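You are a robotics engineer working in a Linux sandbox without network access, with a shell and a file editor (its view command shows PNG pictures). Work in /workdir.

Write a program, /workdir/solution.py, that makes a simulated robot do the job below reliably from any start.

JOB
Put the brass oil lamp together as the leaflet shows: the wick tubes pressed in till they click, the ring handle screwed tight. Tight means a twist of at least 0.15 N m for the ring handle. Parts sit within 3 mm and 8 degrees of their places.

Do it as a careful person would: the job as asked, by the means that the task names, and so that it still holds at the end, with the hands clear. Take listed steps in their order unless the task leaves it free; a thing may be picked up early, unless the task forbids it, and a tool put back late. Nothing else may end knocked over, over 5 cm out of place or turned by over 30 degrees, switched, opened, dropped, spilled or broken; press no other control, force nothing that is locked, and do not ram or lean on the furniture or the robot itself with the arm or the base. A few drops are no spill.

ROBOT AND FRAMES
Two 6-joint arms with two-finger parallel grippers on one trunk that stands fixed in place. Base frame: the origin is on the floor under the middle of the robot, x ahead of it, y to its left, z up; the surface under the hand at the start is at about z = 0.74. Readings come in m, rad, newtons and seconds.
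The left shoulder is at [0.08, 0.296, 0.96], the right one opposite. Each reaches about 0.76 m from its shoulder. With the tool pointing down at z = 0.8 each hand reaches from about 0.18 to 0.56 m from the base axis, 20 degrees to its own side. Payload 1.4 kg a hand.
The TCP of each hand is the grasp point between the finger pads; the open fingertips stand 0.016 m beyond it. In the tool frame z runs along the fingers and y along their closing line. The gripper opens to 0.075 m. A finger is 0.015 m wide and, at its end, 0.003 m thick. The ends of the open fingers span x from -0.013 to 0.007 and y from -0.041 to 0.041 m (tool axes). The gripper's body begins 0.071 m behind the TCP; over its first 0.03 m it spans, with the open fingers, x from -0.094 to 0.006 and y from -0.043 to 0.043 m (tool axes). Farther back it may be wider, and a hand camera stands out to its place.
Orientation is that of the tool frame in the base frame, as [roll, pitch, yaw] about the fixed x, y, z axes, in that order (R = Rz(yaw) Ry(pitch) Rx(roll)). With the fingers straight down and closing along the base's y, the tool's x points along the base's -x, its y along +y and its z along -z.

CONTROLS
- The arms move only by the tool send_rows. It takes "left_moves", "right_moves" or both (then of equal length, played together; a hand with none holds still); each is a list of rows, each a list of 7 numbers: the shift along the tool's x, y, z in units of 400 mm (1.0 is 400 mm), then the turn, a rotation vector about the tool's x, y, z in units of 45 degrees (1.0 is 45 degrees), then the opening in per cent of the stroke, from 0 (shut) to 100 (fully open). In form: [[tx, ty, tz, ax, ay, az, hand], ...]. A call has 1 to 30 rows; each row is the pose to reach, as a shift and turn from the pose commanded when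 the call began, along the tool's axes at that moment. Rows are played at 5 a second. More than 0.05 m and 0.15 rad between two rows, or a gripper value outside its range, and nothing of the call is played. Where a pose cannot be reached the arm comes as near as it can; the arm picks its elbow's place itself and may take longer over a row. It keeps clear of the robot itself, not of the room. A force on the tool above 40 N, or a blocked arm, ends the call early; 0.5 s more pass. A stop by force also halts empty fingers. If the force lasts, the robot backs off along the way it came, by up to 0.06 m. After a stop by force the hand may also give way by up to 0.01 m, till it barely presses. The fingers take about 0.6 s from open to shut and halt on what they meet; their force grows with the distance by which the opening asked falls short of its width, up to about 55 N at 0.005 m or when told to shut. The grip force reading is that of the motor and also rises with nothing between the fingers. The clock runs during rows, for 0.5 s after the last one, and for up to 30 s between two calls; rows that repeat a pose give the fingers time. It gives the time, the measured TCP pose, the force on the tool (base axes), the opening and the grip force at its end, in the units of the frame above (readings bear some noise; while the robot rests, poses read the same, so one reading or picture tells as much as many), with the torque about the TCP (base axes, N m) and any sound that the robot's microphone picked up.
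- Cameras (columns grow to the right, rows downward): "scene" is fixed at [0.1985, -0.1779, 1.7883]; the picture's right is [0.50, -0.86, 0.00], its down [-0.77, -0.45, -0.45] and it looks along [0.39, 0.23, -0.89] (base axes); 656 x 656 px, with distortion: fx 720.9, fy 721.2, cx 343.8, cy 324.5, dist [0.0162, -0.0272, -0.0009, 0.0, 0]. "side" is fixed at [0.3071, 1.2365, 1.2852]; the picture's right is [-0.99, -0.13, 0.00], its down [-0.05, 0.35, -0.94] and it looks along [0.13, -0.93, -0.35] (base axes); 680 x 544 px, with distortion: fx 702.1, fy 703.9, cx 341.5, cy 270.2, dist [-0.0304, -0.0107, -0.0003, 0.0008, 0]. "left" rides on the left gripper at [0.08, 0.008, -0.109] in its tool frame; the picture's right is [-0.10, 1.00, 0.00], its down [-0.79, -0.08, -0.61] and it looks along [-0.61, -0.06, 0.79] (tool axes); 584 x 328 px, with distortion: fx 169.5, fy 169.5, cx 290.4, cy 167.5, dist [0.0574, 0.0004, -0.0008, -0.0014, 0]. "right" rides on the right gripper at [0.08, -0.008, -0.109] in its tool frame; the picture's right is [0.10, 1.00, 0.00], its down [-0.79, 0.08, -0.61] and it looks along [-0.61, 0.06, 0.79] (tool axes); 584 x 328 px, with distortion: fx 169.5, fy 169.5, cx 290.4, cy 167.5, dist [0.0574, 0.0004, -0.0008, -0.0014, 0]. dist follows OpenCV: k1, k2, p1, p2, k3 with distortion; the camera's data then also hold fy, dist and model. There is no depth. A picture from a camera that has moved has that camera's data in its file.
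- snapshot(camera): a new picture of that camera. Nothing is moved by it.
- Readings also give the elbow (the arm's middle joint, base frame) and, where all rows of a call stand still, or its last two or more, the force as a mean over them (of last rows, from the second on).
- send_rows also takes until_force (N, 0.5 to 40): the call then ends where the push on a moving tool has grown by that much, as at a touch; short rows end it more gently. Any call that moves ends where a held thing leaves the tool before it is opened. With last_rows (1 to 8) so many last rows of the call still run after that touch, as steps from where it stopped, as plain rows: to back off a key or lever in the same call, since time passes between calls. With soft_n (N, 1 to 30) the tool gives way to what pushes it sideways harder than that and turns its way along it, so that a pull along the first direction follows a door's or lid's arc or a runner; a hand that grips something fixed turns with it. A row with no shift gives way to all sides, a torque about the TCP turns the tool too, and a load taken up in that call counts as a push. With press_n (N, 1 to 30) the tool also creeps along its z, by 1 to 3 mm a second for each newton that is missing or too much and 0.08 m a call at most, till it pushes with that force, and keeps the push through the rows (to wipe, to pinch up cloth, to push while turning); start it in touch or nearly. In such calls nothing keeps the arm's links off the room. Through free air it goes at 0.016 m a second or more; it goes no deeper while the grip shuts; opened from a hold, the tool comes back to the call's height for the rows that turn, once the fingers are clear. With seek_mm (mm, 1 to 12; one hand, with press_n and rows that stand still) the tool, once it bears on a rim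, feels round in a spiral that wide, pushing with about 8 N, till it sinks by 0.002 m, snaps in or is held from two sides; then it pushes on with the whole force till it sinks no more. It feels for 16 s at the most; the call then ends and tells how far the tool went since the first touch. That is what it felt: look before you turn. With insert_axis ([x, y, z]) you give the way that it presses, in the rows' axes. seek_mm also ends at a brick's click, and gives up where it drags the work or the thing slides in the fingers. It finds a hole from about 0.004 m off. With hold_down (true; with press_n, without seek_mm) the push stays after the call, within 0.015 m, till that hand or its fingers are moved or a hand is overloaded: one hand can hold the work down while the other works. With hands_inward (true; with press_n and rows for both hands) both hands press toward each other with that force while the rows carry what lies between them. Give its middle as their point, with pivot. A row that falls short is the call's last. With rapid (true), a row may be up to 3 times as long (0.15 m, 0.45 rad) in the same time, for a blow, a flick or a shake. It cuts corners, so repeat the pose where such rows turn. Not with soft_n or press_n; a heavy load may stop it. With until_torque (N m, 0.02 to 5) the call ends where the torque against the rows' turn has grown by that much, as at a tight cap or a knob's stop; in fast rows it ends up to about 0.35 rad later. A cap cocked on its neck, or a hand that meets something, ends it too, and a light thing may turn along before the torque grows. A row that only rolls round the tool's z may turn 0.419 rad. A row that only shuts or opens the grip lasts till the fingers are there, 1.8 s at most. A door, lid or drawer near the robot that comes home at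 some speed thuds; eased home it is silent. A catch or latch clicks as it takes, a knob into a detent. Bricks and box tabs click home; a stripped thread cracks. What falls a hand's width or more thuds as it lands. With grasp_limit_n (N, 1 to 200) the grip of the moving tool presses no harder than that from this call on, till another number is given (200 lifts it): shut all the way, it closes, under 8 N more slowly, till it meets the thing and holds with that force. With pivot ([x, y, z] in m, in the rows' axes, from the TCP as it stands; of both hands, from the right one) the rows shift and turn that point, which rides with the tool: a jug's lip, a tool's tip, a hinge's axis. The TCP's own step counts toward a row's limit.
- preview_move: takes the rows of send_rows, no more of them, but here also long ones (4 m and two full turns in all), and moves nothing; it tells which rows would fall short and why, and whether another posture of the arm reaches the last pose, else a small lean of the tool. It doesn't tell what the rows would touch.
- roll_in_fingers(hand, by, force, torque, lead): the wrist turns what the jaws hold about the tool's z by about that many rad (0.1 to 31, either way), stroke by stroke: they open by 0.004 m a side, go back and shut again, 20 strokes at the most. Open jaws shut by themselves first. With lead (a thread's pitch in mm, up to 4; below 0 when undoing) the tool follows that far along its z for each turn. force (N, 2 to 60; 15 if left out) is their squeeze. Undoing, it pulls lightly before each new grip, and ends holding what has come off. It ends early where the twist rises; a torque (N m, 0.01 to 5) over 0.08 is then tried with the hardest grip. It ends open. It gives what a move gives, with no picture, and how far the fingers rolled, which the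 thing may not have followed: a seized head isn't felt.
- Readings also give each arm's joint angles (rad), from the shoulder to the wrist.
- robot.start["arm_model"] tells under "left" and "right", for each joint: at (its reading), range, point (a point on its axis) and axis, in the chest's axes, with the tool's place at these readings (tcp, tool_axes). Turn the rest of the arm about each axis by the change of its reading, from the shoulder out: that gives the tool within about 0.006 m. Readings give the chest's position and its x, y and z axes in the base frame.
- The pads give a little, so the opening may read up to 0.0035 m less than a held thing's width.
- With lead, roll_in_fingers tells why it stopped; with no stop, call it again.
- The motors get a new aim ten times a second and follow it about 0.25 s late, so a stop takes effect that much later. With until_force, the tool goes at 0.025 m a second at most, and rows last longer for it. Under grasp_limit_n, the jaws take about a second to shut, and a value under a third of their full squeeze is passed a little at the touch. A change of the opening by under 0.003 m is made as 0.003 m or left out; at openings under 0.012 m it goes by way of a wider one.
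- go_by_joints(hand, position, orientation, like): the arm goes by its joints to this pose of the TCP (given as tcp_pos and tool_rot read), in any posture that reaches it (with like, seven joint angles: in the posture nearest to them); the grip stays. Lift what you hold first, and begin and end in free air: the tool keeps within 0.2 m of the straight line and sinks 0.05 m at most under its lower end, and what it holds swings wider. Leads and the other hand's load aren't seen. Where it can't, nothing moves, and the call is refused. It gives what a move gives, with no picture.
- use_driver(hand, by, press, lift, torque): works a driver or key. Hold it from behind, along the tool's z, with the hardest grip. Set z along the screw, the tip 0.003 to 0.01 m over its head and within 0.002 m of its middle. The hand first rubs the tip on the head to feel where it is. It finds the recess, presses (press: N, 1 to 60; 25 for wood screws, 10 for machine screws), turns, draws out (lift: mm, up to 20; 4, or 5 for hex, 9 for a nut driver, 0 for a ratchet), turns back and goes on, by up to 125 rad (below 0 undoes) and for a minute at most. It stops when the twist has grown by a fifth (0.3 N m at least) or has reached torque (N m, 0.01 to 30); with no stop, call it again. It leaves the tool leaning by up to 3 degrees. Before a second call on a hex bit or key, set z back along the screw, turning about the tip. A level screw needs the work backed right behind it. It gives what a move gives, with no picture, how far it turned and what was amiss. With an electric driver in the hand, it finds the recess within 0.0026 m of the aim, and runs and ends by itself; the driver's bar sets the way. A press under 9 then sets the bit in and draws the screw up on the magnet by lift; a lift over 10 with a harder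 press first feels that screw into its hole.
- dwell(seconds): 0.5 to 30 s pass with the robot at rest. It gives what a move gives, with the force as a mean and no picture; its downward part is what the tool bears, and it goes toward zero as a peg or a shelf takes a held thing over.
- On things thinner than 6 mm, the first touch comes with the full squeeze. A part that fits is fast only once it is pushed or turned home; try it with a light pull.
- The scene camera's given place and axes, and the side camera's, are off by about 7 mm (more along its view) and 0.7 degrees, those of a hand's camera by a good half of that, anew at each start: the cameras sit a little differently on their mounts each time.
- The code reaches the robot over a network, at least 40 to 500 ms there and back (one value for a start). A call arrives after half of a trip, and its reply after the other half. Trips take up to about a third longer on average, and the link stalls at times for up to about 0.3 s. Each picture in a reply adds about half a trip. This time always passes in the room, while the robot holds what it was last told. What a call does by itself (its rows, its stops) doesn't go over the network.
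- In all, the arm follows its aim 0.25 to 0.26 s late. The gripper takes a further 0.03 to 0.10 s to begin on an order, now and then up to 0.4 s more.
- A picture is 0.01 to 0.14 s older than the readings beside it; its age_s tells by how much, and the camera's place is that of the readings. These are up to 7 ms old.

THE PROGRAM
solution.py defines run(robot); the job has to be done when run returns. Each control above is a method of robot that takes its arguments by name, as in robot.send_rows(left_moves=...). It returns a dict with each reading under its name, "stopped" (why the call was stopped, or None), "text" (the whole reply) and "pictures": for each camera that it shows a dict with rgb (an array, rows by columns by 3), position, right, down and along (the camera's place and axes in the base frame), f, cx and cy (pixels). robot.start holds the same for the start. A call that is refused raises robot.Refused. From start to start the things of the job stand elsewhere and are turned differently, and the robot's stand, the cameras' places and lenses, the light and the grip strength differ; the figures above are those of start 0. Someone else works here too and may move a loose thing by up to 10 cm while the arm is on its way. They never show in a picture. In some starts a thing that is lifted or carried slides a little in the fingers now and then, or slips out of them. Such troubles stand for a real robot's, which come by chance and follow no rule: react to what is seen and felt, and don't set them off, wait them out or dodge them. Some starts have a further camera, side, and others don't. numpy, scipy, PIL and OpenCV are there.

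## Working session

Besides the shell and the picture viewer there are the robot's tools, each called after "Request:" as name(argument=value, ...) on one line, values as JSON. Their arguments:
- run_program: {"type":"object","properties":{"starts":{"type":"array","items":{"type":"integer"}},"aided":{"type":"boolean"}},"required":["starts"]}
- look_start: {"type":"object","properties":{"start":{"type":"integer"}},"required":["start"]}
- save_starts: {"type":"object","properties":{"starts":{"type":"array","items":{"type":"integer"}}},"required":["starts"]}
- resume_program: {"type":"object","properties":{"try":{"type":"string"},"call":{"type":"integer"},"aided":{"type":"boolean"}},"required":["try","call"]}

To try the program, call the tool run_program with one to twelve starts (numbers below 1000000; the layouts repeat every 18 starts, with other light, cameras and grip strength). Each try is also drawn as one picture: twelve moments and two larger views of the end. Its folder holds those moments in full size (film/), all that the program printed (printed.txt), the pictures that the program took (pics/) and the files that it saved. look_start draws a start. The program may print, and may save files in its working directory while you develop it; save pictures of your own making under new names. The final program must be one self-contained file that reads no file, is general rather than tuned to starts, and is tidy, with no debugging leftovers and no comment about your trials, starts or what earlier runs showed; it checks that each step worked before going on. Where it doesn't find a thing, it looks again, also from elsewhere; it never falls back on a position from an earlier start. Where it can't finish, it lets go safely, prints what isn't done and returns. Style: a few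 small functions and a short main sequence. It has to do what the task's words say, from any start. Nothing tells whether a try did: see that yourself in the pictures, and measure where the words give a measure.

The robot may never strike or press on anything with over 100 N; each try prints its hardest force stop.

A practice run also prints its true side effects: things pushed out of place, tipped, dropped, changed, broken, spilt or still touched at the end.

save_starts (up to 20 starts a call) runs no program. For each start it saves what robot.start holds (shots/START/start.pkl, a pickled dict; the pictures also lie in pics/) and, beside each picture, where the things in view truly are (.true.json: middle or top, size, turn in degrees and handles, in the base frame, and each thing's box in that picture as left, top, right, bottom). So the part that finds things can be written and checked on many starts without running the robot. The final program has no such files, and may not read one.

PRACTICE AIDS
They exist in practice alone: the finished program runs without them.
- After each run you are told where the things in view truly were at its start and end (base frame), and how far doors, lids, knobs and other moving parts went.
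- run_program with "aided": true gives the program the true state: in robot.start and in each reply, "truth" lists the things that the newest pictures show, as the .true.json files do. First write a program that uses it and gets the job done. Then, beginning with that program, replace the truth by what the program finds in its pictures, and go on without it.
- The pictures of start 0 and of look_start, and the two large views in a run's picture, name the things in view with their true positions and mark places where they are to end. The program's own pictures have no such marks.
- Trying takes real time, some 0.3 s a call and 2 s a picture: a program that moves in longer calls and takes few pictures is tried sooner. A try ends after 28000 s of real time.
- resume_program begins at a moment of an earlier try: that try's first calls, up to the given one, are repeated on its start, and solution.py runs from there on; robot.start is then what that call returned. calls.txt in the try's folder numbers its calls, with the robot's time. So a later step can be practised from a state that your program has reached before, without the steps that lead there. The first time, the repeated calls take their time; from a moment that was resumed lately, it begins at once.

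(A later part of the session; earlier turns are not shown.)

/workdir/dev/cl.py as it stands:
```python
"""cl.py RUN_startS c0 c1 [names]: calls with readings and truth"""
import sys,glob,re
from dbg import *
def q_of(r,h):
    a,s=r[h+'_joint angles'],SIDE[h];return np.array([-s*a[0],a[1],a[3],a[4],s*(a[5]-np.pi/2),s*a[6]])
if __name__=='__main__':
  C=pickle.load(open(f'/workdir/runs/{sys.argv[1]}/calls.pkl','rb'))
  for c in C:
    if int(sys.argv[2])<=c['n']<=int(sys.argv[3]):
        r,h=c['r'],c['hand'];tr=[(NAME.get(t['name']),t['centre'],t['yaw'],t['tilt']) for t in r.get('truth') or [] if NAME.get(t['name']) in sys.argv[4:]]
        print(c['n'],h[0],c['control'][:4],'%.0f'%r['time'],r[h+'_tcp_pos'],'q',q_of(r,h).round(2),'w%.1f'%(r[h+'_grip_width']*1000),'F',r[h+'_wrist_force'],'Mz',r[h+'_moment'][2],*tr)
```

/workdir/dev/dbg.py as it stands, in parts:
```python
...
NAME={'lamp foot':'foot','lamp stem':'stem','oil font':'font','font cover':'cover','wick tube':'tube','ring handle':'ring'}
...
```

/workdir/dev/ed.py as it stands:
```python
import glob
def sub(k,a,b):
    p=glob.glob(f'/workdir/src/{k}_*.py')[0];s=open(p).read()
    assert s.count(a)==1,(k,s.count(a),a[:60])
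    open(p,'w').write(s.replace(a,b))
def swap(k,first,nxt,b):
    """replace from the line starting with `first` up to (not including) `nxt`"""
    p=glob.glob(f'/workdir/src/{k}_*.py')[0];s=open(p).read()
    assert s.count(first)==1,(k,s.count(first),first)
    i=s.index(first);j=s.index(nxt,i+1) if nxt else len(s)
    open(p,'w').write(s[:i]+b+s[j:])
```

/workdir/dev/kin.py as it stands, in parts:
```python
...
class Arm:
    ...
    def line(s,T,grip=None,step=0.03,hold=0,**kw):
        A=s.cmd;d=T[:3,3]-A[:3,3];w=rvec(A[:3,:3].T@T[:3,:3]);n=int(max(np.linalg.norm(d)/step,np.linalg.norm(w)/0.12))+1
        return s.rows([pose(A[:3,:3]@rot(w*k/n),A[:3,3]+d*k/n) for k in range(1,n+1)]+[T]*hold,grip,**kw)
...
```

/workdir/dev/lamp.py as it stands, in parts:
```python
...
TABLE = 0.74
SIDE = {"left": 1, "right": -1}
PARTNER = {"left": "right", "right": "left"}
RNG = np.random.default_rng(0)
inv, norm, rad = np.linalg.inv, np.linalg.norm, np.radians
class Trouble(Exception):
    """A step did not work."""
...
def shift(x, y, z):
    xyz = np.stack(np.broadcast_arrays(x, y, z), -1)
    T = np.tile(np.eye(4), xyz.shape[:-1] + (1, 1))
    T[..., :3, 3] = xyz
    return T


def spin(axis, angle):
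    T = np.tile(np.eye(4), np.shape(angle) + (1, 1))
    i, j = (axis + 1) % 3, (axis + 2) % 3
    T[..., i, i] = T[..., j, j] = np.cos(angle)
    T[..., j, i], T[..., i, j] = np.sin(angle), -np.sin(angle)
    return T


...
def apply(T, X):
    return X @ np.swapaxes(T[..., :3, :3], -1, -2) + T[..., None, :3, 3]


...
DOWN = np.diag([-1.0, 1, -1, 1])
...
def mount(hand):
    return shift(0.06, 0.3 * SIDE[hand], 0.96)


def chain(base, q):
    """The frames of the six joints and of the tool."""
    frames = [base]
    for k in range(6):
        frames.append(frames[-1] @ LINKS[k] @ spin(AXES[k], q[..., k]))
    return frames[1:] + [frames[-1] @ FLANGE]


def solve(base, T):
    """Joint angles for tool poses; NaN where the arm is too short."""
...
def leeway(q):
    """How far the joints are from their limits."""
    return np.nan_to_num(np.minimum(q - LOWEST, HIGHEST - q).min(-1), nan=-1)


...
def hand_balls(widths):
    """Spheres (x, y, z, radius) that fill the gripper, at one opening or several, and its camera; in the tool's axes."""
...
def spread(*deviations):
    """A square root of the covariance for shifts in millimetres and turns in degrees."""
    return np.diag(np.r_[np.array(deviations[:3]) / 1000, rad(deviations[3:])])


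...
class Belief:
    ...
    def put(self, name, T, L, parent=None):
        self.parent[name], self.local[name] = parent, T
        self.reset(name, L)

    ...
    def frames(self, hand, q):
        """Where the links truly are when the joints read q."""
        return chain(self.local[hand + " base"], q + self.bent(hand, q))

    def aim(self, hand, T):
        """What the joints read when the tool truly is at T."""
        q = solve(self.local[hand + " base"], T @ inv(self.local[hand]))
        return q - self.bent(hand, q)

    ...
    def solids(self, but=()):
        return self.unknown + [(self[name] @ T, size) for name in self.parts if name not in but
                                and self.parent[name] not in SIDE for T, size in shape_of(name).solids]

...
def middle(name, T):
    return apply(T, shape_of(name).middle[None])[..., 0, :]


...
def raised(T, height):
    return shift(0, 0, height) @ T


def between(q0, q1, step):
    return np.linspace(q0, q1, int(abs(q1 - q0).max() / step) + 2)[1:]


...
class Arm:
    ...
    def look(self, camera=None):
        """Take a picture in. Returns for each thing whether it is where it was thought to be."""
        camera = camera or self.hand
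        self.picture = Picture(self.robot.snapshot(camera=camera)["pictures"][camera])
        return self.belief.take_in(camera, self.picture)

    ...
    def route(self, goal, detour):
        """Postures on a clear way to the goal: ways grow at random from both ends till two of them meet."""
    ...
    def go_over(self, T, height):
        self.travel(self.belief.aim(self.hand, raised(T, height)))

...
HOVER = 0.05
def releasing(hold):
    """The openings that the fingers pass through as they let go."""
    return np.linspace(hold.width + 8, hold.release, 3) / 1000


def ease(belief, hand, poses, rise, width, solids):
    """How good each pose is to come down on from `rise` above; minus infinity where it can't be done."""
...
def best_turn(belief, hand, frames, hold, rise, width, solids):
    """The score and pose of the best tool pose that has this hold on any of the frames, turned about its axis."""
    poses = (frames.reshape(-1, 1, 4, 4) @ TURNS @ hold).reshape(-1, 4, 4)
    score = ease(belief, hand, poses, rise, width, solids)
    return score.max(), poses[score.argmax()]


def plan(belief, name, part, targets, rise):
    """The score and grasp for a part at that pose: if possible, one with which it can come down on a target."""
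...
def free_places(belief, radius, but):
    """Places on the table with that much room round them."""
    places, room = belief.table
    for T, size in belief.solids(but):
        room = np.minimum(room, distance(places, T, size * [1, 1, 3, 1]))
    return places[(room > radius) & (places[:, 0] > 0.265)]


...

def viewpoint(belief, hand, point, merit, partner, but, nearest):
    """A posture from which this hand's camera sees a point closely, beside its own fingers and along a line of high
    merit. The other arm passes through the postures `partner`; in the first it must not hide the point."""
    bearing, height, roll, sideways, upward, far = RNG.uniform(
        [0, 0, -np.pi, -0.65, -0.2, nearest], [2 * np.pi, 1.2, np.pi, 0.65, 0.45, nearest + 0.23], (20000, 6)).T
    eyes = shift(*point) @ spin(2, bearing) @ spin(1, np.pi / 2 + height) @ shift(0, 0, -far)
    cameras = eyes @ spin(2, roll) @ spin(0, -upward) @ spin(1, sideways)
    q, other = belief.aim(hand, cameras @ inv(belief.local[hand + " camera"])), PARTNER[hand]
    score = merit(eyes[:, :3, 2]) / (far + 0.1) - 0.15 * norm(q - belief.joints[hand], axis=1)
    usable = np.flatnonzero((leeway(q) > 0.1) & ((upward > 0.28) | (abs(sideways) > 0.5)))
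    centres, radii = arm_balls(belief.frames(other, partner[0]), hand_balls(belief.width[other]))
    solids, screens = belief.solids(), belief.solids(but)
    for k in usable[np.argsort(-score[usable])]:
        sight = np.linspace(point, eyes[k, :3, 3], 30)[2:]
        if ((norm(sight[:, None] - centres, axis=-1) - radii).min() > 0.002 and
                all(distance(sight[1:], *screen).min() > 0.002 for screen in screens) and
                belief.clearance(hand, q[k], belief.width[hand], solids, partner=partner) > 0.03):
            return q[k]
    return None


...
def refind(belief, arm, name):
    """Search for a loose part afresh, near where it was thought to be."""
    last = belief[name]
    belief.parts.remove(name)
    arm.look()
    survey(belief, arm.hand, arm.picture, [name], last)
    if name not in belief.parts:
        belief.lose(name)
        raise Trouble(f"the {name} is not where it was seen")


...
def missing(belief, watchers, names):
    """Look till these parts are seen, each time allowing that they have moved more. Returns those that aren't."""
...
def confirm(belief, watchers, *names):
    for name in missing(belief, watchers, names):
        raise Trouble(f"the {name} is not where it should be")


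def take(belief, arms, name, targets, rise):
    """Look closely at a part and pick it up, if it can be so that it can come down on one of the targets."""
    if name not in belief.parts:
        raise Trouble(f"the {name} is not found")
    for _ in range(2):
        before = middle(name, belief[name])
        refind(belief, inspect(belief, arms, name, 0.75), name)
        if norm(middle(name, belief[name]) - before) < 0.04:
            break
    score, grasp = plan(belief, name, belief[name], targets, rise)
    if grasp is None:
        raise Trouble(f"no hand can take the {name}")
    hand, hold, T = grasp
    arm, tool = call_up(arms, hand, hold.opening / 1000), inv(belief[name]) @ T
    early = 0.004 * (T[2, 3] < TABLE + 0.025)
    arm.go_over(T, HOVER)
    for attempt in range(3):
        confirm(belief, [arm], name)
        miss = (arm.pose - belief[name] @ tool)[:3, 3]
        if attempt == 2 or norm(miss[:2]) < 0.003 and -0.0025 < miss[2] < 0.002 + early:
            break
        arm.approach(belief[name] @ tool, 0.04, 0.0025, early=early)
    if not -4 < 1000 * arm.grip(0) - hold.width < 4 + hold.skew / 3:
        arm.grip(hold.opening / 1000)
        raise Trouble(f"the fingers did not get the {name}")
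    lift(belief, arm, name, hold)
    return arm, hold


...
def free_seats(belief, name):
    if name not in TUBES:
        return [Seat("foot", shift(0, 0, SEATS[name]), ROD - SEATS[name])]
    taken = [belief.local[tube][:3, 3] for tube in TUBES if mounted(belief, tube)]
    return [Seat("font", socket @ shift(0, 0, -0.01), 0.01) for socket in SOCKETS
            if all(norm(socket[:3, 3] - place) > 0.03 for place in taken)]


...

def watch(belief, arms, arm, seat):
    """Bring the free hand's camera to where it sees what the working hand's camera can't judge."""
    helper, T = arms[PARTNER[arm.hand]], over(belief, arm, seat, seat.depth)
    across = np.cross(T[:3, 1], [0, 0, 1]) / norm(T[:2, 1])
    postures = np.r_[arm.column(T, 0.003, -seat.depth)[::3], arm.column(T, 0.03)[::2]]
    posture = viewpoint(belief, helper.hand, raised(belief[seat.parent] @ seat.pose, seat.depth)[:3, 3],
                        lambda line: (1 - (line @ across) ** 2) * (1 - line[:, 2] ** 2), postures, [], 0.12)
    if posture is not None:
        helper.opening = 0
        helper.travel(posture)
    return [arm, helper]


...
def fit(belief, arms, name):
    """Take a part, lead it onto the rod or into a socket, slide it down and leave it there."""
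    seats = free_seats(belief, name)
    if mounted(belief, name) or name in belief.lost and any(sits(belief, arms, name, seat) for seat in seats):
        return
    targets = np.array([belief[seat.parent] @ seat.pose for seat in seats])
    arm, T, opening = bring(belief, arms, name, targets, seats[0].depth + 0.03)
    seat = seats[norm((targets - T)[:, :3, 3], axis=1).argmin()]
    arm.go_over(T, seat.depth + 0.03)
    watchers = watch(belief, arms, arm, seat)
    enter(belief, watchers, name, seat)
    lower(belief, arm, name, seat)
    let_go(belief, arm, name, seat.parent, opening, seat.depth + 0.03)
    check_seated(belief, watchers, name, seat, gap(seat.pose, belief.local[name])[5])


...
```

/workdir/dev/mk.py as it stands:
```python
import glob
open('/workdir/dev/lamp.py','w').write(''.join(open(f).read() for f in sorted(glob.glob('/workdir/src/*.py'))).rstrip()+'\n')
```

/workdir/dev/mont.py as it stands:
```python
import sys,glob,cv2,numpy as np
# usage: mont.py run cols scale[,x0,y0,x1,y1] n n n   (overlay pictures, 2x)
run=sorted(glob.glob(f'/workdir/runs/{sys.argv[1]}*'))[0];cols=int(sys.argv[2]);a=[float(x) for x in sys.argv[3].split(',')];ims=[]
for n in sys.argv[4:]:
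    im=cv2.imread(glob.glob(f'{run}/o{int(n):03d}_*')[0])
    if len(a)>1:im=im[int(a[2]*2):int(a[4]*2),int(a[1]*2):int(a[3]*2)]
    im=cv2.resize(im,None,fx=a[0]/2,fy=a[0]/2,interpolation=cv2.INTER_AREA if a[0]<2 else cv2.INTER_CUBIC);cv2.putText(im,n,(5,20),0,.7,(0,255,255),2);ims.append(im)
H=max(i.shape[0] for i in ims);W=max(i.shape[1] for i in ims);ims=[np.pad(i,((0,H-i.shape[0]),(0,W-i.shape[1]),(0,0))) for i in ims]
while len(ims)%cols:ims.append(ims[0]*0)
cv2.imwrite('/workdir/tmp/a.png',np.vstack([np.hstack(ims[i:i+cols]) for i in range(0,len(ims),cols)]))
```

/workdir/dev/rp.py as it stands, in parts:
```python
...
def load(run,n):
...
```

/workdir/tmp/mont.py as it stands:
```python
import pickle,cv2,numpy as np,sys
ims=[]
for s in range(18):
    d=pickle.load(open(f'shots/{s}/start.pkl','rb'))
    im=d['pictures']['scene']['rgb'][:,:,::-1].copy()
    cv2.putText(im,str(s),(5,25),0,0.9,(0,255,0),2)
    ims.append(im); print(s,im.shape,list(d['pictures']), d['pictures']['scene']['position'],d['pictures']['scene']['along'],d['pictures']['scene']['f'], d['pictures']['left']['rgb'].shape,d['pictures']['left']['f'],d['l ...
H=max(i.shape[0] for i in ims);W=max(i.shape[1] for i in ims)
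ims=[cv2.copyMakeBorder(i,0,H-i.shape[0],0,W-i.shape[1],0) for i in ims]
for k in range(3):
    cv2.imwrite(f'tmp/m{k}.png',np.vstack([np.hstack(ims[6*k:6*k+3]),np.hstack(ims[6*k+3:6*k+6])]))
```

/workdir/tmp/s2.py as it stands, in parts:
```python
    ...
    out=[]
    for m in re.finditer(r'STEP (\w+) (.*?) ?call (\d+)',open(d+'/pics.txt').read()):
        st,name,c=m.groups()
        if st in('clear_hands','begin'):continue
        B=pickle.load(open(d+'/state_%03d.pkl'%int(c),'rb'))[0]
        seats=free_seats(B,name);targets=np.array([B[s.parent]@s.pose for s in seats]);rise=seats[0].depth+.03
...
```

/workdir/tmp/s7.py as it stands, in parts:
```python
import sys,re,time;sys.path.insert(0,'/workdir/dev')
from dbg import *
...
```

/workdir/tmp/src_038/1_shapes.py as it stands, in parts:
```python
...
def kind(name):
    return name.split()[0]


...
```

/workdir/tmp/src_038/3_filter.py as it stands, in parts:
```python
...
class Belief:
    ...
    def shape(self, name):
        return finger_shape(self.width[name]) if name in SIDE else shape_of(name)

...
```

```bash
cd /workdir/dev; python cl.py 038_start118 405 412 ring | cut -c1-220; sed -n 443,452p ../runs/038_start118/pics.txt | cut -c1-200; grep -n "" ../runs/038_start118/calls.txt | sed -n 408,412p | cut -c1-300; cat > ../tmp/s9.py <<'E'
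import sys,re;sys.path.insert(0,'/workdir/dev')
from dbg import *
for d in sorted(glob.glob('/workdir/runs/03[1-9]_*')+glob.glob('/workdir/runs/04*')):
    try:t=open(d+'/pics.txt').read();C=pickle.load(open(d+'/calls.pkl','rb'))
    except Exception:continue
    for m in re.finditer(r'TROUBLE the (.*?) slipped out of the hand call (\d+)',t):
        k,n=kind(m.group(1)),int(m.group(2));cs=[c for c in C if n-4<=c['n']<=n+3]
        def tr(c):return [(x['centre'],x['tilt']) for x in c['r'].get('truth') or [] if NAME.get(x['name'])==k]
        i=max(j for j,c in enumerate(cs) if c['n']<=n-1);h=cs[i]['hand'];a=cs[i-1] if cs[i]['n']==n-1 and cs[i]['r'][h+'_grip_width']<.002 else cs[i];b=cs[cs.index(a)+1]
        print(d[14:],k,n,h,'from',a['r'][h+'_tcp_pos'],'to',b['r'][h+'_tcp_pos'],'dt %.1f'%(b['r']['time']-a['r']['time']),tr(a) if k!='tube' else '','->',tr(cs[-1]) if k!='tube' else '')
E
python ../tmp/s9.py | cut -c1-220
```

```text
406 r send 732 [0.4878, -0.2134, 0.7613] q [0.05 0.71 1.85 0.26 0.63 1.14] w21.1 F [0.6, -1.2, 4.7] Mz 0.02 ('ring', [0.482, -0.233, 0.748], -18.0, 98)
407 r send 735 [0.4879, -0.2127, 0.8109] q [0.05 0.6  1.81 0.42 0.63 1.14] w21.1 F [-0.7, -0.2, -2.2] Mz 0.03 ('ring', [0.481, -0.233, 0.796], -18.0, 98)
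410 r go_b 739 [0.5418, -0.086, 0.9928] q [0.41 0.38 1.52 0.5  0.26 1.29] w0.0 F [-0.1, -0.2, -0.4] Mz -0.01 ('ring', [0.724, -0.047, 0.748], -11.0, 98)
410 r send 739 [0.5418, -0.086, 0.9928] q [0.41 0.38 1.52 0.5  0.26 1.29] w0.0 F [-0.1, -0.2, -0.4] Mz -0.01 ('ring', [0.724, -0.047, 0.748], -11.0, 98)
411 r send 744 [0.2436, -0.4405, 0.9982] q [-0.63  0.01  1.74  1.39  0.    0.14] w0.0 F [1.8, -1.4, 0.4] Mz 0.01 ('ring', [0.724, -0.047, 0.748], -11.0, 98)
     > viewpoint right call 417 t 759
      = [ 0.419   1.1927  1.114  -0.1814  0.4485  1.8096]
     pic 154 right right:83/0.99/1.1
    > survey right call 419 t 766
     = ring:1/0.94/99.0 ring:343/0.66/0.6 | ring(724,-54,748)
    > plan ring call 419 t 766
    TROUBLE no hand can take the ring call 419
> clear_hands call 419 t 766
> overview call 421 t 775
  pic 155 scene board:186/0.78/0.6 foot:96/0.99/0.3 font:58/0.90/0.5 ring:118/0.67/1.3
408:408 734.7 s snapshot
409:409 738.5 s send_rows
410:410 739.4 s go_by_joints
411:411 744.3 s send_rows
412:412 744.5 s snapshot
031_start8 font 94 left from [0.5519, 0.0989, 0.8026] to [0.5651, 0.0949, 0.8662] dt 3.8 [([0.556, 0.087, 0.768], 0)] -> [([0.553, 0.063, 0.768], 0)]
032_start3 foot 17 left from [0.4846, 0.1023, 0.918] to [0.5102, 0.0915, 0.997] dt 2.6 [([0.477, 0.105, 0.846], 1)] -> [([0.475, 0.106, 0.837], 0)]
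032_start6 font 88 left from [0.3895, 0.4055, 0.8531] to [0.3014, -0.0153, 1.0274] dt 5.9 [([0.404, 0.403, 0.822], 1)] -> [([0.45, -0.047, 0.772], 174)]
034_start13 cover 291 left from [0.4492, 0.1435, 0.8094] to [0.5346, 0.105, 0.9242] dt 4.3 [([0.453, 0.149, 0.802], 0)] -> [([0.51, 0.171, 0.756], 138)]
034_start13 ring 375 right from [0.3885, -0.3103, 0.7565] to [0.3912, -0.31, 0.7995] dt 4.1 [([0.418, -0.304, 0.748], 98)] -> [([0.412, -0.304, 0.748], 98)]
034_start3 font 106 left from [0.526, 0.3049, 0.7964] to [0.5406, 0.3042, 0.8558] dt 4.6 [([0.547, 0.296, 0.768], 0)] -> [([0.548, 0.319, 0.768], 0)]
036_start16 foot 18 right from [0.6968, -0.2214, 0.9152] to [0.7239, -0.2189, 1.0501] dt 2.5 [([0.688, -0.226, 0.838], 1)] -> [([0.685, -0.227, 0.837], 0)]
036_start16 foot 38 right from [0.6913, -0.2246, 0.9457] to [0.7093, -0.2222, 1.0292] dt 2.6 [([0.682, -0.227, 0.864], 1)] -> [([0.679, -0.227, 0.837], 0)]
036_start6 font 193 left from [0.3853, 0.4043, 0.7972] to [0.3956, 0.4074, 0.833] dt 3.0 [([0.402, 0.403, 0.768], 1)] -> [([0.407, 0.403, 0.768], 0)]
036_start8 stem 58 right from [0.4618, -0.1981, 0.8075] to [0.4625, -0.1963, 0.8396] dt 2.6 [([0.461, -0.195, 0.775], 0)] -> [([0.466, -0.195, 0.775], 0)]
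037_start107 foot 17 right from [0.5536, 0.0025, 0.9481] to [0.5732, 0.0136, 1.0099] dt 1.7 [([0.544, -0.01, 0.837], 0)] -> [([0.544, -0.01, 0.837], 0)]
037_start107 stem 74 left from [0.3852, -0.1368, 0.8735] to [0.3802, -0.0943, 0.9038] dt 4.5 [([0.396, -0.123, 0.825], 1)] -> [([0.403, -0.03, 0.754], 89)]
037_start111 foot 16 left from [0.4728, 0.1099, 0.9179] to [0.492, 0.1011, 0.9857] dt 1.9 [([0.473, 0.107, 0.838], 1)] -> [([0.469, 0.109, 0.837], 0)]
037_start111 font 174 left from [0.4223, 0.3138, 0.7978] to [0.4291, 0.3134, 0.8503] dt 3.5 [([0.441, 0.309, 0.768], 0)] -> [([0.43, 0.323, 0.768], 0)]
038_start114 stem 59 left from [0.4257, 0.2269, 0.8605] to [0.4383, 0.1685, 0.908] dt 2.3 [([0.425, 0.229, 0.825], 1)] -> [([0.488, 0.248, 0.754], 91)]
038_start118 ring 410 right from [0.4879, -0.2127, 0.8109] to [0.5418, -0.086, 0.9928] dt 4.8 [([0.481, -0.233, 0.796], 98)] -> [([0.724, -0.047, 0.748], 98)]
038_start120 font 97 left from [0.3498, 0.2547, 0.7985] to [0.3558, 0.2548, 0.8254] dt 2.2 [([0.359, 0.245, 0.768], 0)] -> [([0.357, 0.245, 0.768], 0)]
038_start120 font 128 right from [0.2981, 0.2438, 0.8035] to [0.3029, 0.2536, 0.8448] dt 3.9 [([0.3, 0.235, 0.768], 0)] -> [([0.301, 0.237, 0.768], 0)]
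```

```bash
cd /workdir/dev; ls ../runs/038_start121/film | tail -4; python - <<'E'
import cv2,glob,numpy as np
ims=[cv2.imread(sorted(glob.glob(f'/workdir/runs/038_start{s}/film/*'))[-1]) for s in (112,121,116)]
print([i.shape for i in ims])
H=min(i.shape[0] for i in ims)
cv2.imwrite('/workdir/tmp/a.png',np.hstack([cv2.resize(i,None,fx=520/i.shape[0],fy=520/i.shape[0]) for i in ims]))
E
grep -B22 -A6 -m1 "TROUBLE the ring is not where" ../runs/038_start120/pics.txt | cut -c1-190; grep -A12 "TROUBLE the ring is not where" ../runs/038_start120/pics.txt | grep "ring:1/" | cut -c1-100
```

```text
08_657s.png
09_775s.png
10_907s.png
11_1033s.png
[(400, 640, 3), (400, 640, 3), (400, 640, 3)]
  pic 118 right right:73/0.85/0.9 foot:156/0.90/0.7 font:133/0.88/0.8 stem:52/1.00/0.1 cover:54/0.85/0.5 t1:20/1.00/1.1 t2:25/0.68/0.4
   seated [ 0.0243 -0.0791  0.1603]
STEP screw ring call 368 t 665 cpu 96
> screw ring call 368 t 665
 > fit ring call 368 t 665
  > bring ring call 368 t 665
   > take ring call 368 t 665
    > inspect ring call 368 t 665
     > viewpoint right call 369 t 671
      = [ 0.1526  0.8775  1.5     0.3166  0.8561 -0.2081]
     pic 119 right right:87/0.98/1.2 board:213/0.99/0.7
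    > survey right call 371 t 674
     = ring:1/0.93/118.1 ring:358/0.72/0.1 | ring(470,-125,758)
    > plan ring call 371 t 674
     = -3.95 right (40.5, 49, 68, 75) 10 take [ 0.463 -0.128  0.768] z [-0.16  0.35 -0.92] cpu 1.2
     pic 120 right right:198/0.66/1.0 board:114/0.97/2.0 foot:107/0.53/1.8 ring:177/0.66/1.5
   miss [-1.7  1.2  3.1] [0. 0. 0. 0. 0. 0.]
   miss [0.1 1.  4. ] [ -2.  14. -16.   5.  -3.   3.]
   miss [ 2.8 -0.7  6.1] [ -4.  15. -10.  -4.  -0.   5.]
   miss [ 0.6 -1.   4.4] [ -2.  14.   4. -17.  -1.   3.]
     pic 121 right right:199/0.43/0.6 board:78/0.92/0.6 ring:228/0.29/1.2
     pic 122 right right:199/0.41/0.6 board:78/0.95/0.3 ring:227/0.27/0.6
    TROUBLE the ring is not where it should be call 379
> clear_hands call 379 t 696
> overview call 381 t 703
  pic 123 scene board:184/0.77/1.3 foot:81/0.74/0.6 font:65/0.95/0.6 ring:113/0.83/0.6 cover:18/1.00/0.8
 > survey scene call 382 t 703
  =  | leaflet(796,237,874) foot(332,-77,837) board(527,-135,749) font(331,-77,873) ring(470,-125,757) cover(332,-77,914) stem(331,-77,810) tube 1(275,-99,900) tube 2(379,-115,900) tube 3(34
  pic 124 left left:208/0.95/1.2
```

View /workdir/tmp/a.png

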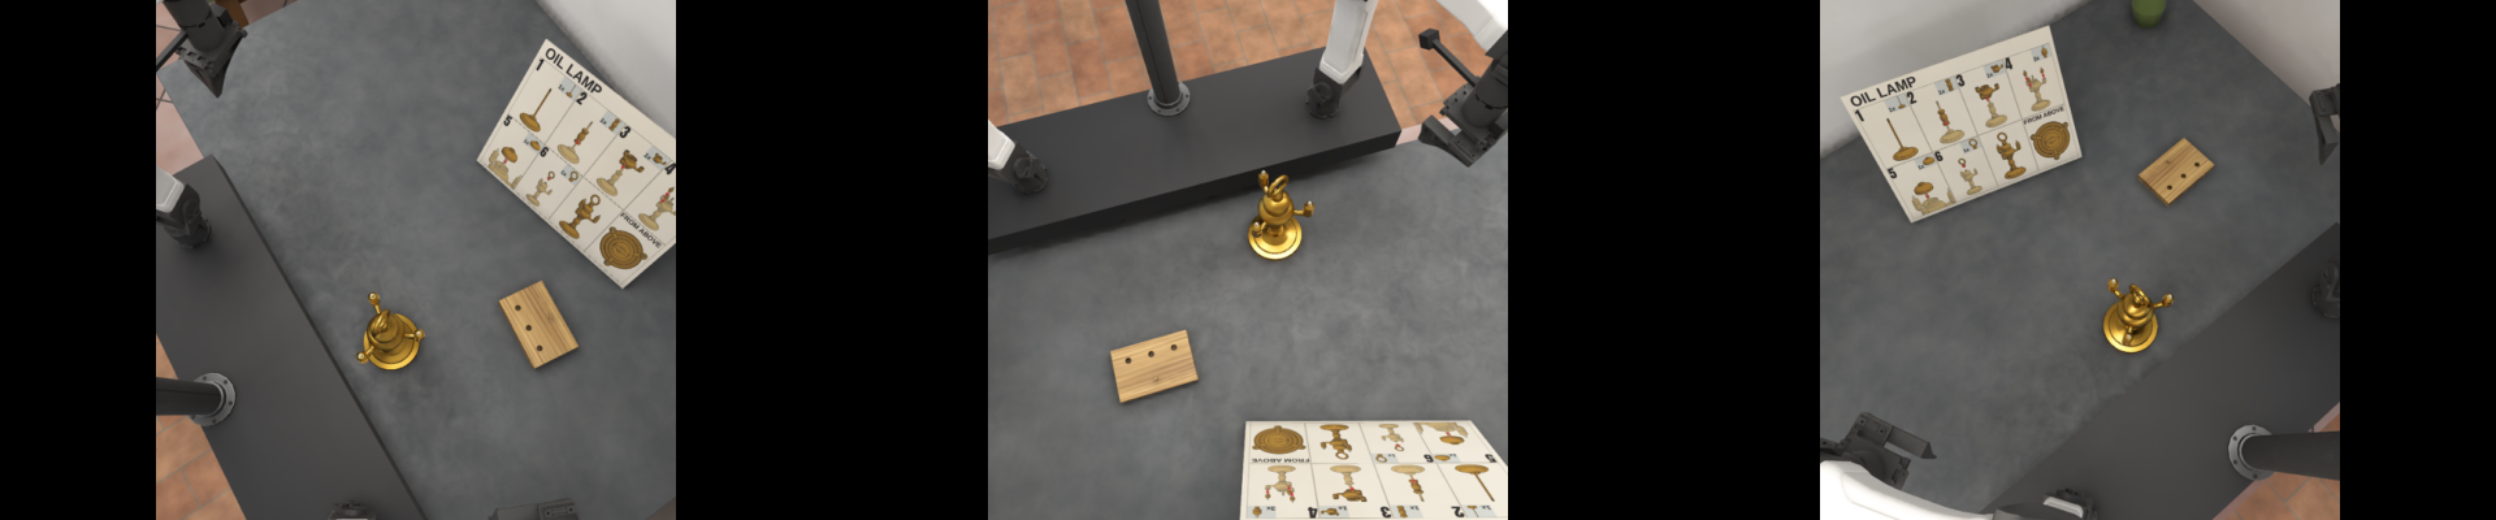

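```bash
cd /workdir/dev; python mont.py 038_start120 2 1.3 119 120 121 118; grep -A200 "STEP screw" ../runs/038_start120/pics.txt | grep "= -\|ring:1/\|TROUBLE\|lift\|set_aside" | cut -c1-130; python cl.py 038_start120 372 379 ring | cut -c1-200
```

```text
     = ring:1/0.93/118.1 ring:358/0.72/0.1 | ring(470,-125,758)
     = -3.95 right (40.5, 49, 68, 75) 10 take [ 0.463 -0.128  0.768] z [-0.16  0.35 -0.92] cpu 1.2
    TROUBLE the ring is not where it should be call 379
     = ring:1/0.98/119.5 ring:315/0.74/0.1 | ring(469,-126,758)
     = -3.81 right (40.5, 49, 68, 75) 10 take [ 0.463 -0.128  0.769] z [-0.15  0.32 -0.94] cpu 1.2
    TROUBLE the ring is not where it should be call 391
     = ring:1/0.98/119.1 ring:345/0.74/0.1 | ring(469,-125,757)
     = -3.75 right (40.5, 49, 68, 75) 10 take [ 0.463 -0.127  0.768] z [-0.17  0.31 -0.94] cpu 1.2
    TROUBLE the ring is not where it should be call 404
     = ring:1/1.04/119.5 ring:395/0.87/0.1 | ring(468,-126,758)
     = -3.42 right (10, 21.3, 38, 75) 0 take [ 0.485 -0.128  0.779] z [ 0.1  -0.22 -0.97] cpu 1.1
    > lift right ring call 418 t 775
   > set_aside right ring call 420 t 777
     = ring:1/1.04/98.3 ring:439/0.84/0.4 | ring(413,-247,748)
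     = -1.25 right (10, 21.3, 38, 75) 0 take [ 0.427 -0.244  0.758] z [ 0.61  0.12 -0.78] cpu 0.4
    > lift right ring call 437 t 809
372 r send 682 [0.4684, -0.1279, 0.8227] q [ 0.22  1.09  0.9   1.27  0.38 -0.45] w67.7 F [-4.9, -1.3, 1.7] Mz 0.02 ('ring', [0.472, -0.127, 0.758], -101.0, 119)
374 r send 685 [0.4664, -0.1267, 0.7702] q [ 0.22  1.15  1.    1.11  0.38 -0.46] w67.7 F [-3.7, -0.9, 2.6] Mz 0.02 ('ring', [0.472, -0.127, 0.758], -101.0, 119)
375 r send 689 [0.4683, -0.1269, 0.7711] q [ 0.22  1.16  0.97  1.13  0.37 -0.46] w67.7 F [-5.0, -2.0, 4.2] Mz 0.03 ('ring', [0.472, -0.127, 0.758], -101.0, 119)
376 r send 693 [0.471, -0.1286, 0.7732] q [ 0.22  1.16  0.96  1.14  0.38 -0.45] w67.7 F [2.5, -0.5, 6.6] Mz 0.05 ('ring', [0.472, -0.127, 0.758], -101.0, 119)
377 r send 696 [0.4688, -0.1289, 0.7715] q [ 0.22  1.16  0.97  1.13  0.38 -0.45] w67.7 F [-0.5, -1.4, 6.0] Mz 0.05 ('ring', [0.472, -0.127, 0.758], -101.0, 119)
```

View /workdir/tmp/a.png

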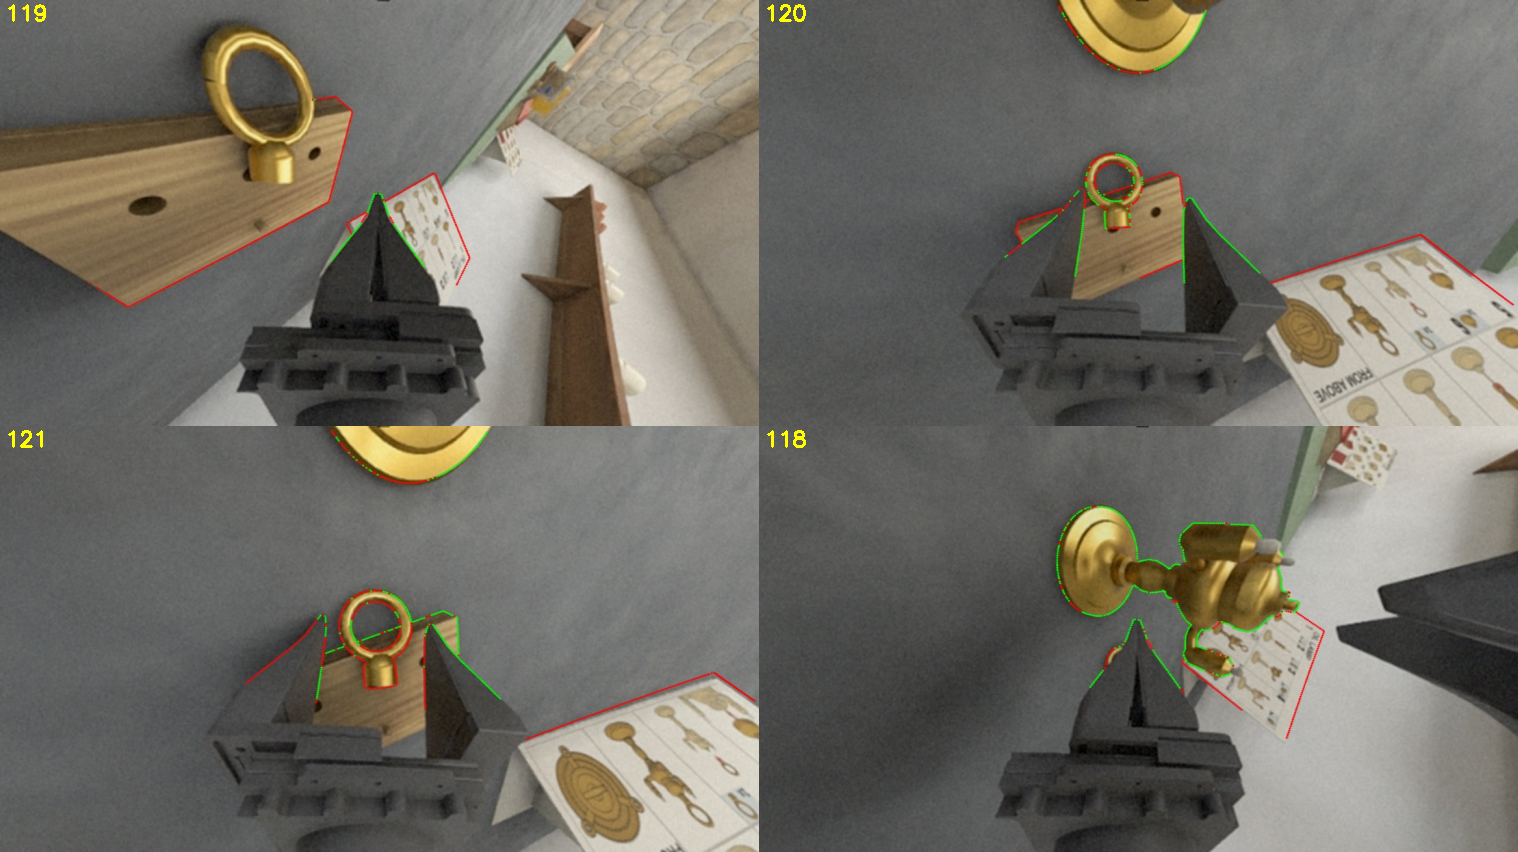

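```bash
cd /workdir/dev; grep -B62 -m1 "TROUBLE the stem does not go on" ../runs/038_start118/pics.txt | grep -v "^ *pic.*right right" | cut -c1-150 | tail -52 | awk 'NR<14 || /entered|TROUBLE/'; python cl.py 038_start118 70 113 stem foot | awk 'NR%4==1' | cut -c1-230; grep -B12 -m1 "TROUBLE the foot" ../runs/038_start121/pics.txt | cut -c1-150; python cl.py 038_start121 60 77 foot | awk 'NR%2==1' | cut -c1-200
```

```text
   > plan stem call 49 t 65
    = -1.39 left (65, 28.5, 52, 52) 0 take [0.734 0.017 0.805] z [ 0.8  -0.42 -0.42] cpu 0.1
    pic 11 left left:213/1.00/1.4 stem:155/0.98/1.3
   miss [-1.9 -0.7 -4.9] [0. 0. 0. 0. 0. 0.]
   miss [-0.6 -0.5  0.3] [ 3. -5. -1. -3. -6. -2.]
    pic 12 left left:213/1.00/1.0 stem:219/1.00/4.2
   > lift left stem call 55 t 81
     pic 13 left stem:181/0.99/1.7
  = put [0.36  0.034 0.841] [ 0.2  -0.89 -0.41]
 > watch left call 58 t 88
  > viewpoint right call 58 t 88
   = [ 0.8236 -0.0447  2.4413 -0.1761 -0.5051 -1.3211]
 > enter stem call 59 t 93
   entered [  1.6377  -1.3646 159.0597] 0.159
   entered [ -0.1672  -0.9511 157.5531] 0.159
   entered [  5.3336  -8.1675 159.8599] 0.159
   entered [  6.1784  -6.3373 159.4876] 0.159
  TROUBLE the stem does not go on call 113
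72 l send 111 [0.362, 0.0289, 1.0058] q [-0.49 -0.08  2.15  0.1  -0.74 -0.49] w27.0 F [-0.5, 1.1, 4.8] Mz 0.03 ('foot', [0.358, 0.037, 0.837], -114.0, 0) ('stem', [0.36, 0.035, 0.968], 125.0, 2)
81 l send 124 [0.3606, 0.0326, 1.0127] q [-0.47 -0.11  2.18  0.06 -0.77 -0.46] w27.0 F [0.1, -0.7, -0.3] Mz 0.02 ('foot', [0.358, 0.037, 0.837], -114.0, 0) ('stem', [0.358, 0.037, 0.974], 125.0, 1)
92 l send 138 [0.36, 0.0323, 1.0174] q [-0.46 -0.12  2.23 -0.04 -0.81 -0.43] w27.0 F [0.2, 0.5, -0.2] Mz -0.02 ('foot', [0.358, 0.037, 0.837], -114.0, 0) ('stem', [0.359, 0.036, 0.979], 125.0, 1)
103 l send 152 [0.3612, 0.0305, 1.0121] q [-0.46 -0.11  2.24 -0.06 -0.82 -0.43] w27.0 F [1.9, 0.6, 1.0] Mz -0.04 ('foot', [0.358, 0.037, 0.837], -114.0, 0) ('stem', [0.36, 0.035, 0.974], 125.0, 1)
112 l send 164 [0.3605, 0.0326, 1.0286] q [-0.45 -0.13  2.18  0.03 -0.82 -0.44] w27.0 F [-1.0, -0.5, -3.2] Mz 0.0 ('foot', [0.358, 0.037, 0.837], -114.0, 0) ('stem', [0.358, 0.035, 0.99], 124.0, 1)
    pic 18 left left:191/0.98/0.8 font:169/0.95/0.8 stem:104/0.83/0.5 cover:108/0.97/1.5
   > lift left stem call 69 t 105
     pic 19 left foot:172/0.01/0.2 font:93/0.90/1.6 stem:59/0.95/0.8 cover:85/0.98/0.5
  = put [0.273 0.149 0.843] [ 0.   -0.45 -0.89]
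 > watch left call 72 t 112
  > viewpoint right call 72 t 112
   = [0.7357 0.9747 0.7852 0.6477 1.2897 1.5413]
 > enter stem call 73 t 119
   pic 20 left board:81/1.00/1.4 foot:64/0.00/0.0 stem:22/0.95/0.2 font:35/0.83/1.5 cover:43/0.77/0.4 t2:24/0.54/0.3 t1:26/0.42/0.3 t3:31/0.29/0.9
   pic 21 right right:48/0.96/2.2 foot:329/0.00/0.4 stem:47/0.91/2.0
   pic 22 left board:80/0.95/0.5 foot:65/0.00/0.1 stem:22/0.95/0.3 font:36/0.78/0.5 cover:43/0.74/0.4 t2:23/0.52/0.1 t1:26/0.65/0.2 t3:31/0.32/0.9
   pic 23 right right:55/0.95/1.8 foot:330/0.00/0.0 stem:46/0.91/0.6
  TROUBLE the foot is not where it should be call 77
60 l send 89 [0.2615, 0.1324, 0.9213] q [-0.8  -0.33  2.38  0.62  0.35  0.78] w44.6 F [0.9, -0.3, 0.1] Mz 0.02 ('foot', [0.265, 0.145, 0.837], 123.0, 0)
63 l send 95 [0.5365, 0.2431, 0.8043] q [-0.15  0.9   1.2   1.    0.35  1.61] w0.0 F [-2.4, 0.3, 0.0] Mz -0.01 ('foot', [0.321, 0.121, 0.837], 123.0, 0)
67 l send 103 [0.5662, 0.185, 0.8144] q [-0.    1.06  1.04  0.98 -0.47  1.6 ] w51.5 F [-0.5, -0.1, 1.2] Mz 0.0 ('foot', [0.321, 0.121, 0.837], 123.0, 0)
70 l send 108 [0.5644, 0.1841, 0.8611] q [-0.    1.    0.96  1.12 -0.47  1.6 ] w27.2 F [0.6, -0.2, -1.9] Mz -0.01 ('foot', [0.321, 0.121, 0.837], 123.0, 0)
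73 r send 119 [0.4038, 0.2094, 1.0039] q [0.74 0.94 0.83 0.61 1.28 1.52] w0.0 F [-1.7, -3.0, 0.4] Mz -0.01 ('foot', [0.321, 0.121, 0.837], 123.0, 0)
```

```bash
cd /workdir/dev; cat > e.py <<'E'
from ed import *
sub(6,'''def viewpoint(''','''def choose_ascent(belief, hand, name, T):
    """Tool poses that bring the held part low over the table to a free place beside the lamp, well away from the
    table's edge, and there up to the height that it has at T; none if there is no such place."""
    places, part = RNG.choice(free_places(belief, 0.09 if name == "font" else 0.05, [name]), 5000), T @ belief.local[name]
    places = places[abs(norm(places - belief.spot, axis=1) - 0.19) < 0.05] + [0, 0, 0.04]
    lows = shift(*places.T) @ spin(2, RNG.uniform(-1, 1, len(places))) @ shift(*-part[:3, 3]) @ T
    heights = np.linspace(0, part[2, 3] - TABLE - 0.04, 9)
    within = np.cumprod(leeway(belief.aim(hand, raised(lows[:, None], heights))) > 0.05, 1).sum(1)
    score = (ease(belief, hand, lows, HOVER, belief.width[hand], belief.solids()) + 0.03 * within
             - norm(places - belief[name][:3, 3], axis=1) - 4 * abs(places[:, 0] - 0.45))
    if score.max(initial=-np.inf) < -3:
        return []
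    return raised(lows[score.argmax()], heights[[0, within[score.argmax()] - 1]])


def viewpoint(''')
sub(7,'''    arm.go_over(T, seat.depth + 0.03)
    watchers''','''    carry(belief, arm, name, raised(T, seat.depth + 0.03))
    watchers''')
sub(7,'''def watch(''','''def carry(belief, arm, name, T):
    """Bring the tool to a pose over the lamp, keeping the held part low for as long as can be."""
    if arm.look("scene")["foot"] < -1:
        raise Trouble("the foot has been moved")
    for stop in [*choose_ascent(belief, arm.hand, name, T), T]:
        arm.go_over(stop, 0)


def watch(''')
sub(7,'''        if name not in belief.parts:
        raise''' if 0 else '''    early = 0.004 * (T[2, 3] < TABLE + 0.025)
''','''    early = 0.004 * (apply(T, hand_balls(arm.opening)[:, :3])[:, 2].min() < TABLE + 0.009)
''')
sub(7,'''        confirm(belief, [arm], name)
        miss = (arm.pose''','''        if missing(belief, [arm], [name]) and (not attempt or arm.look()[name] < -1):
            raise Trouble(f"the {name} is not where it should be")
        miss = (arm.pose''')
E
python e.py && python mk.py; cd ../tmp; cat > s10.py <<'E'
import sys,re,time;sys.path.insert(0,'/workdir/dev')
from dbg import *
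import lamp
class A(Arm):
    def __init__(s,B,h,q):s.belief,s.hand,s.opening,s.q=B,h,0,q
    @property
    def joints(s):return s.q
def path(B,h,name,q,stops):
    a=A(B,h,q);P=[]
    for T in stops:
        for g in a.route(B.aim(h,T),0):
            P+=list(apply(B.frames(h,between(a.q,g,.02))[6],middle(name,B.local[name])[None])[:,0]);a.q=g
    return np.array(P)
out=[]
for d in sorted(glob.glob('/workdir/runs/038_*'))[int(sys.argv[1])::2]:
    for m in re.finditer(r'STEP (\w+) (.*?) ?call (\d+)',open(d+'/pics.txt').read()):
        st,name,c=m.groups()
        if st in('clear_hands','begin'):continue
        B=pickle.load(open(d+'/state_%03d.pkl'%int(c),'rb'))[0]
        seats=free_seats(B,name);targets=np.array([B[s.parent]@s.pose for s in seats]);rise=seats[0].depth+.03
        s,g=plan(B,name,B[name],targets,rise)
        if g is None or g.hold.skew:continue
        h,hold,T=g;tool=inv(B[name])@T
        s,U=best_turn(B,h,targets,tool,rise,releasing(hold),B.solids([name]))
        if s<-1.2:continue
        o=PARTNER[h];B.joints[o]=solve(mount(o),shift(.24,.44*SIDE[o],1)@spin(2,.5*SIDE[o])@DOWN)
        q=B.aim(h,raised(T,HOVER));B.joints[h]=q;B.read[h]=chain(mount(h),q)[6];B.width[h]=hold.width/1000
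        B.put(name,inv(tool),spread(1,1,1,1,1,1),h);U=raised(U,rise)
        c=time.time();stops=choose_ascent(B,h,name,U);c=time.time()-c
        try:P0=path(B,h,name,q,[U]);P1=path(B,h,name,q,[*stops,U])
        except Trouble as e:print(d[-3:],name,e);continue
        L=lambda P:norm(np.diff(P,axis=0),axis=1).sum()
        print(d[-3:],name,'from',P0[0,:2].round(2),'stage',(stops[0]@B.local[name])[:2,3].round(2) if len(stops) else None,'up %.2f'%(stops[1][2,3]-stops[0][2,3] if len(stops) else 0),'L %.2f %.2f'%(L(P0),L(P1)),'zmax %.2f %.2f'%(P0[:,2].max(),P1[:,2].max()),'xmin %.2f %.2f'%(P0[:,0].min(),P1[:,0].min()))
        out.append((P0,P1,B.spot))
pickle.dump(out,open('paths%s.pkl'%sys.argv[1],'wb'))
E
(OMP_NUM_THREADS=1 python s10.py 0 > p0.txt & OMP_NUM_THREADS=1 python s10.py 1 > p1.txt; wait); cat p0.txt | head -40; python - <<'E'
import pickle,numpy as np,cv2
o=pickle.load(open('paths0.pkl','rb'))+pickle.load(open('paths1.pkl','rb'))
im=np.full((900,1400,3),255,np.uint8)
for k in 0,1:
    for r in o:
        P=r[k]
        for a,b in zip(P,P[1:]):
            f=np.clip((a[2]-.78)/.22,0,1);px=lambda p:(int(k*700+(p[0]-.1)*1000),int(450-p[1]*1000))
            cv2.line(im,px(a),px(b),(int(255*(1-f)),80,int(255*f)),1,16)
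    cv2.line(im,(k*700+128,0),(k*700+128,900),(0,0,0))
cv2.imwrite('a.png',im)
E
```

```text
101 font from [0.5  0.34] stage [0.45 0.26] up 0.18 L 0.42 0.50 zmax 1.03 1.00 xmin 0.31 0.31
101 tube 1 from [ 0.58 -0.  ] stage [ 0.45 -0.09] up 0.14 L 0.43 0.64 zmax 0.99 0.94 xmin 0.32 0.32
101 tube 2 from [ 0.7  -0.25] stage [ 0.46 -0.07] up 0.14 L 0.60 0.92 zmax 0.97 1.01 xmin 0.35 0.35
101 tube 3 from [ 0.38 -0.11] stage [ 0.45 -0.09] up 0.14 L 0.55 1.05 zmax 1.00 1.05 xmin 0.20 0.25
101 cover from [ 0.38 -0.02] stage [0.45 0.16] up 0.18 L 0.68 0.86 zmax 1.06 1.02 xmin 0.16 0.31
101 ring from [ 0.56 -0.09] stage None up 0.00 L 0.69 0.53 zmax 1.15 1.04 xmin 0.31 0.31
112 font from [0.41 0.33] stage [0.46 0.05] up 0.18 L 0.49 0.71 zmax 0.99 0.99 xmin 0.27 0.27
112 tube 1 from [ 0.57 -0.01] stage [0.43 0.04] up 0.14 L 0.52 0.83 zmax 0.94 1.08 xmin 0.21 0.21
112 tube 2 from [ 0.38 -0.04] stage None up 0.00 L 0.45 0.31 zmax 0.95 0.98 xmin 0.31 0.31
112 tube 3 from [0.33 0.11] stage [0.45 0.07] up 0.14 L 0.70 0.58 zmax 1.12 0.94 xmin 0.28 0.28
112 cover from [ 0.33 -0.24] stage [ 0.43 -0.21] up 0.18 L 0.93 0.52 zmax 1.28 0.98 xmin 0.18 0.27
114 font from [0.4 0.4] stage [0.45 0.17] up 0.18 L 0.57 0.67 zmax 1.05 0.99 xmin 0.26 0.30
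114 tube 2 from [0.45 0.01] stage None up 0.00 L 0.52 0.29 zmax 0.94 0.94 xmin 0.36 0.36
114 tube 3 from [ 0.44 -0.2 ] stage [0.45 0.04] up 0.14 L 0.55 0.84 zmax 1.03 0.94 xmin 0.28 0.28
114 cover from [0.54 0.33] stage [0.45 0.17] up 0.18 L 0.56 0.61 zmax 1.06 0.98 xmin 0.30 0.30
114 ring from [ 0.38 -0.22] stage None up 0.00 L 0.42 0.51 zmax 1.02 1.02 xmin 0.30 0.30
116 font from [0.56 0.09] stage [0.46 0.04] up 0.18 L 0.44 0.50 zmax 0.99 1.00 xmin 0.27 0.27
116 tube 1 from [ 0.44 -0.06] stage None up 0.00 L 0.27 0.61 zmax 0.96 1.13 xmin 0.33 0.33
116 tube 2 from [ 0.23 -0.13] stage [ 0.45 -0.03] up 0.14 L 0.58 0.59 zmax 1.12 0.95 xmin 0.23 0.23
116 tube 3 from [ 0.49 -0.1 ] stage [0.45 0.03] up 0.14 L 0.44 0.53 zmax 0.99 0.96 xmin 0.20 0.23
116 cover from [0.37 0.11] stage [0.45 0.14] up 0.18 L 0.38 0.50 zmax 0.98 0.98 xmin 0.27 0.27
116 ring from [ 0.44 -0.37] stage [0.46 0.01] up 0.18 L 0.63 1.41 zmax 1.05 1.05 xmin 0.27 0.27
118 font from [0.49 0.13] stage [0.47 0.13] up 0.18 L 0.45 0.36 zmax 1.10 0.99 xmin 0.36 0.36
118 tube 1 from [ 0.33 -0.19] stage None up 0.00 L 0.64 0.60 zmax 1.00 1.11 xmin 0.30 0.30
118 tube 3 from [ 0.37 -0.08] stage [ 0.43 -0.1 ] up 0.14 L 0.53 0.90 zmax 1.10 0.97 xmin 0.37 0.37
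118 cover from [ 0.49 -0.38] stage [ 0.44 -0.17] up 0.18 L 0.79 0.66 zmax 1.17 0.98 xmin 0.36 0.36
118 ring from [ 0.48 -0.24] stage None up 0.00 L 0.65 0.61 zmax 1.17 1.14 xmin 0.36 0.34
120 font from [0.35 0.25] stage [0.54 0.03] up 0.12 L 0.59 0.67 zmax 1.09 0.99 xmin 0.24 0.33
120 tube 1 from [0.43 0.03] stage [0.42 0.09] up 0.14 L 0.59 0.94 zmax 1.13 1.01 xmin 0.26 0.27
120 tube 2 from [0.36 0.06] stage [0.45 0.01] up 0.14 L 0.38 0.53 zmax 1.03 0.94 xmin 0.34 0.34
120 tube 3 from [ 0.47 -0.26] stage None up 0.00 L 0.90 1.17 zmax 1.09 1.38 xmin 0.33 0.34
120 cover from [0.61 0.16] stage [0.45 0.11] up 0.18 L 0.54 0.58 zmax 1.05 0.98 xmin 0.33 0.33
```

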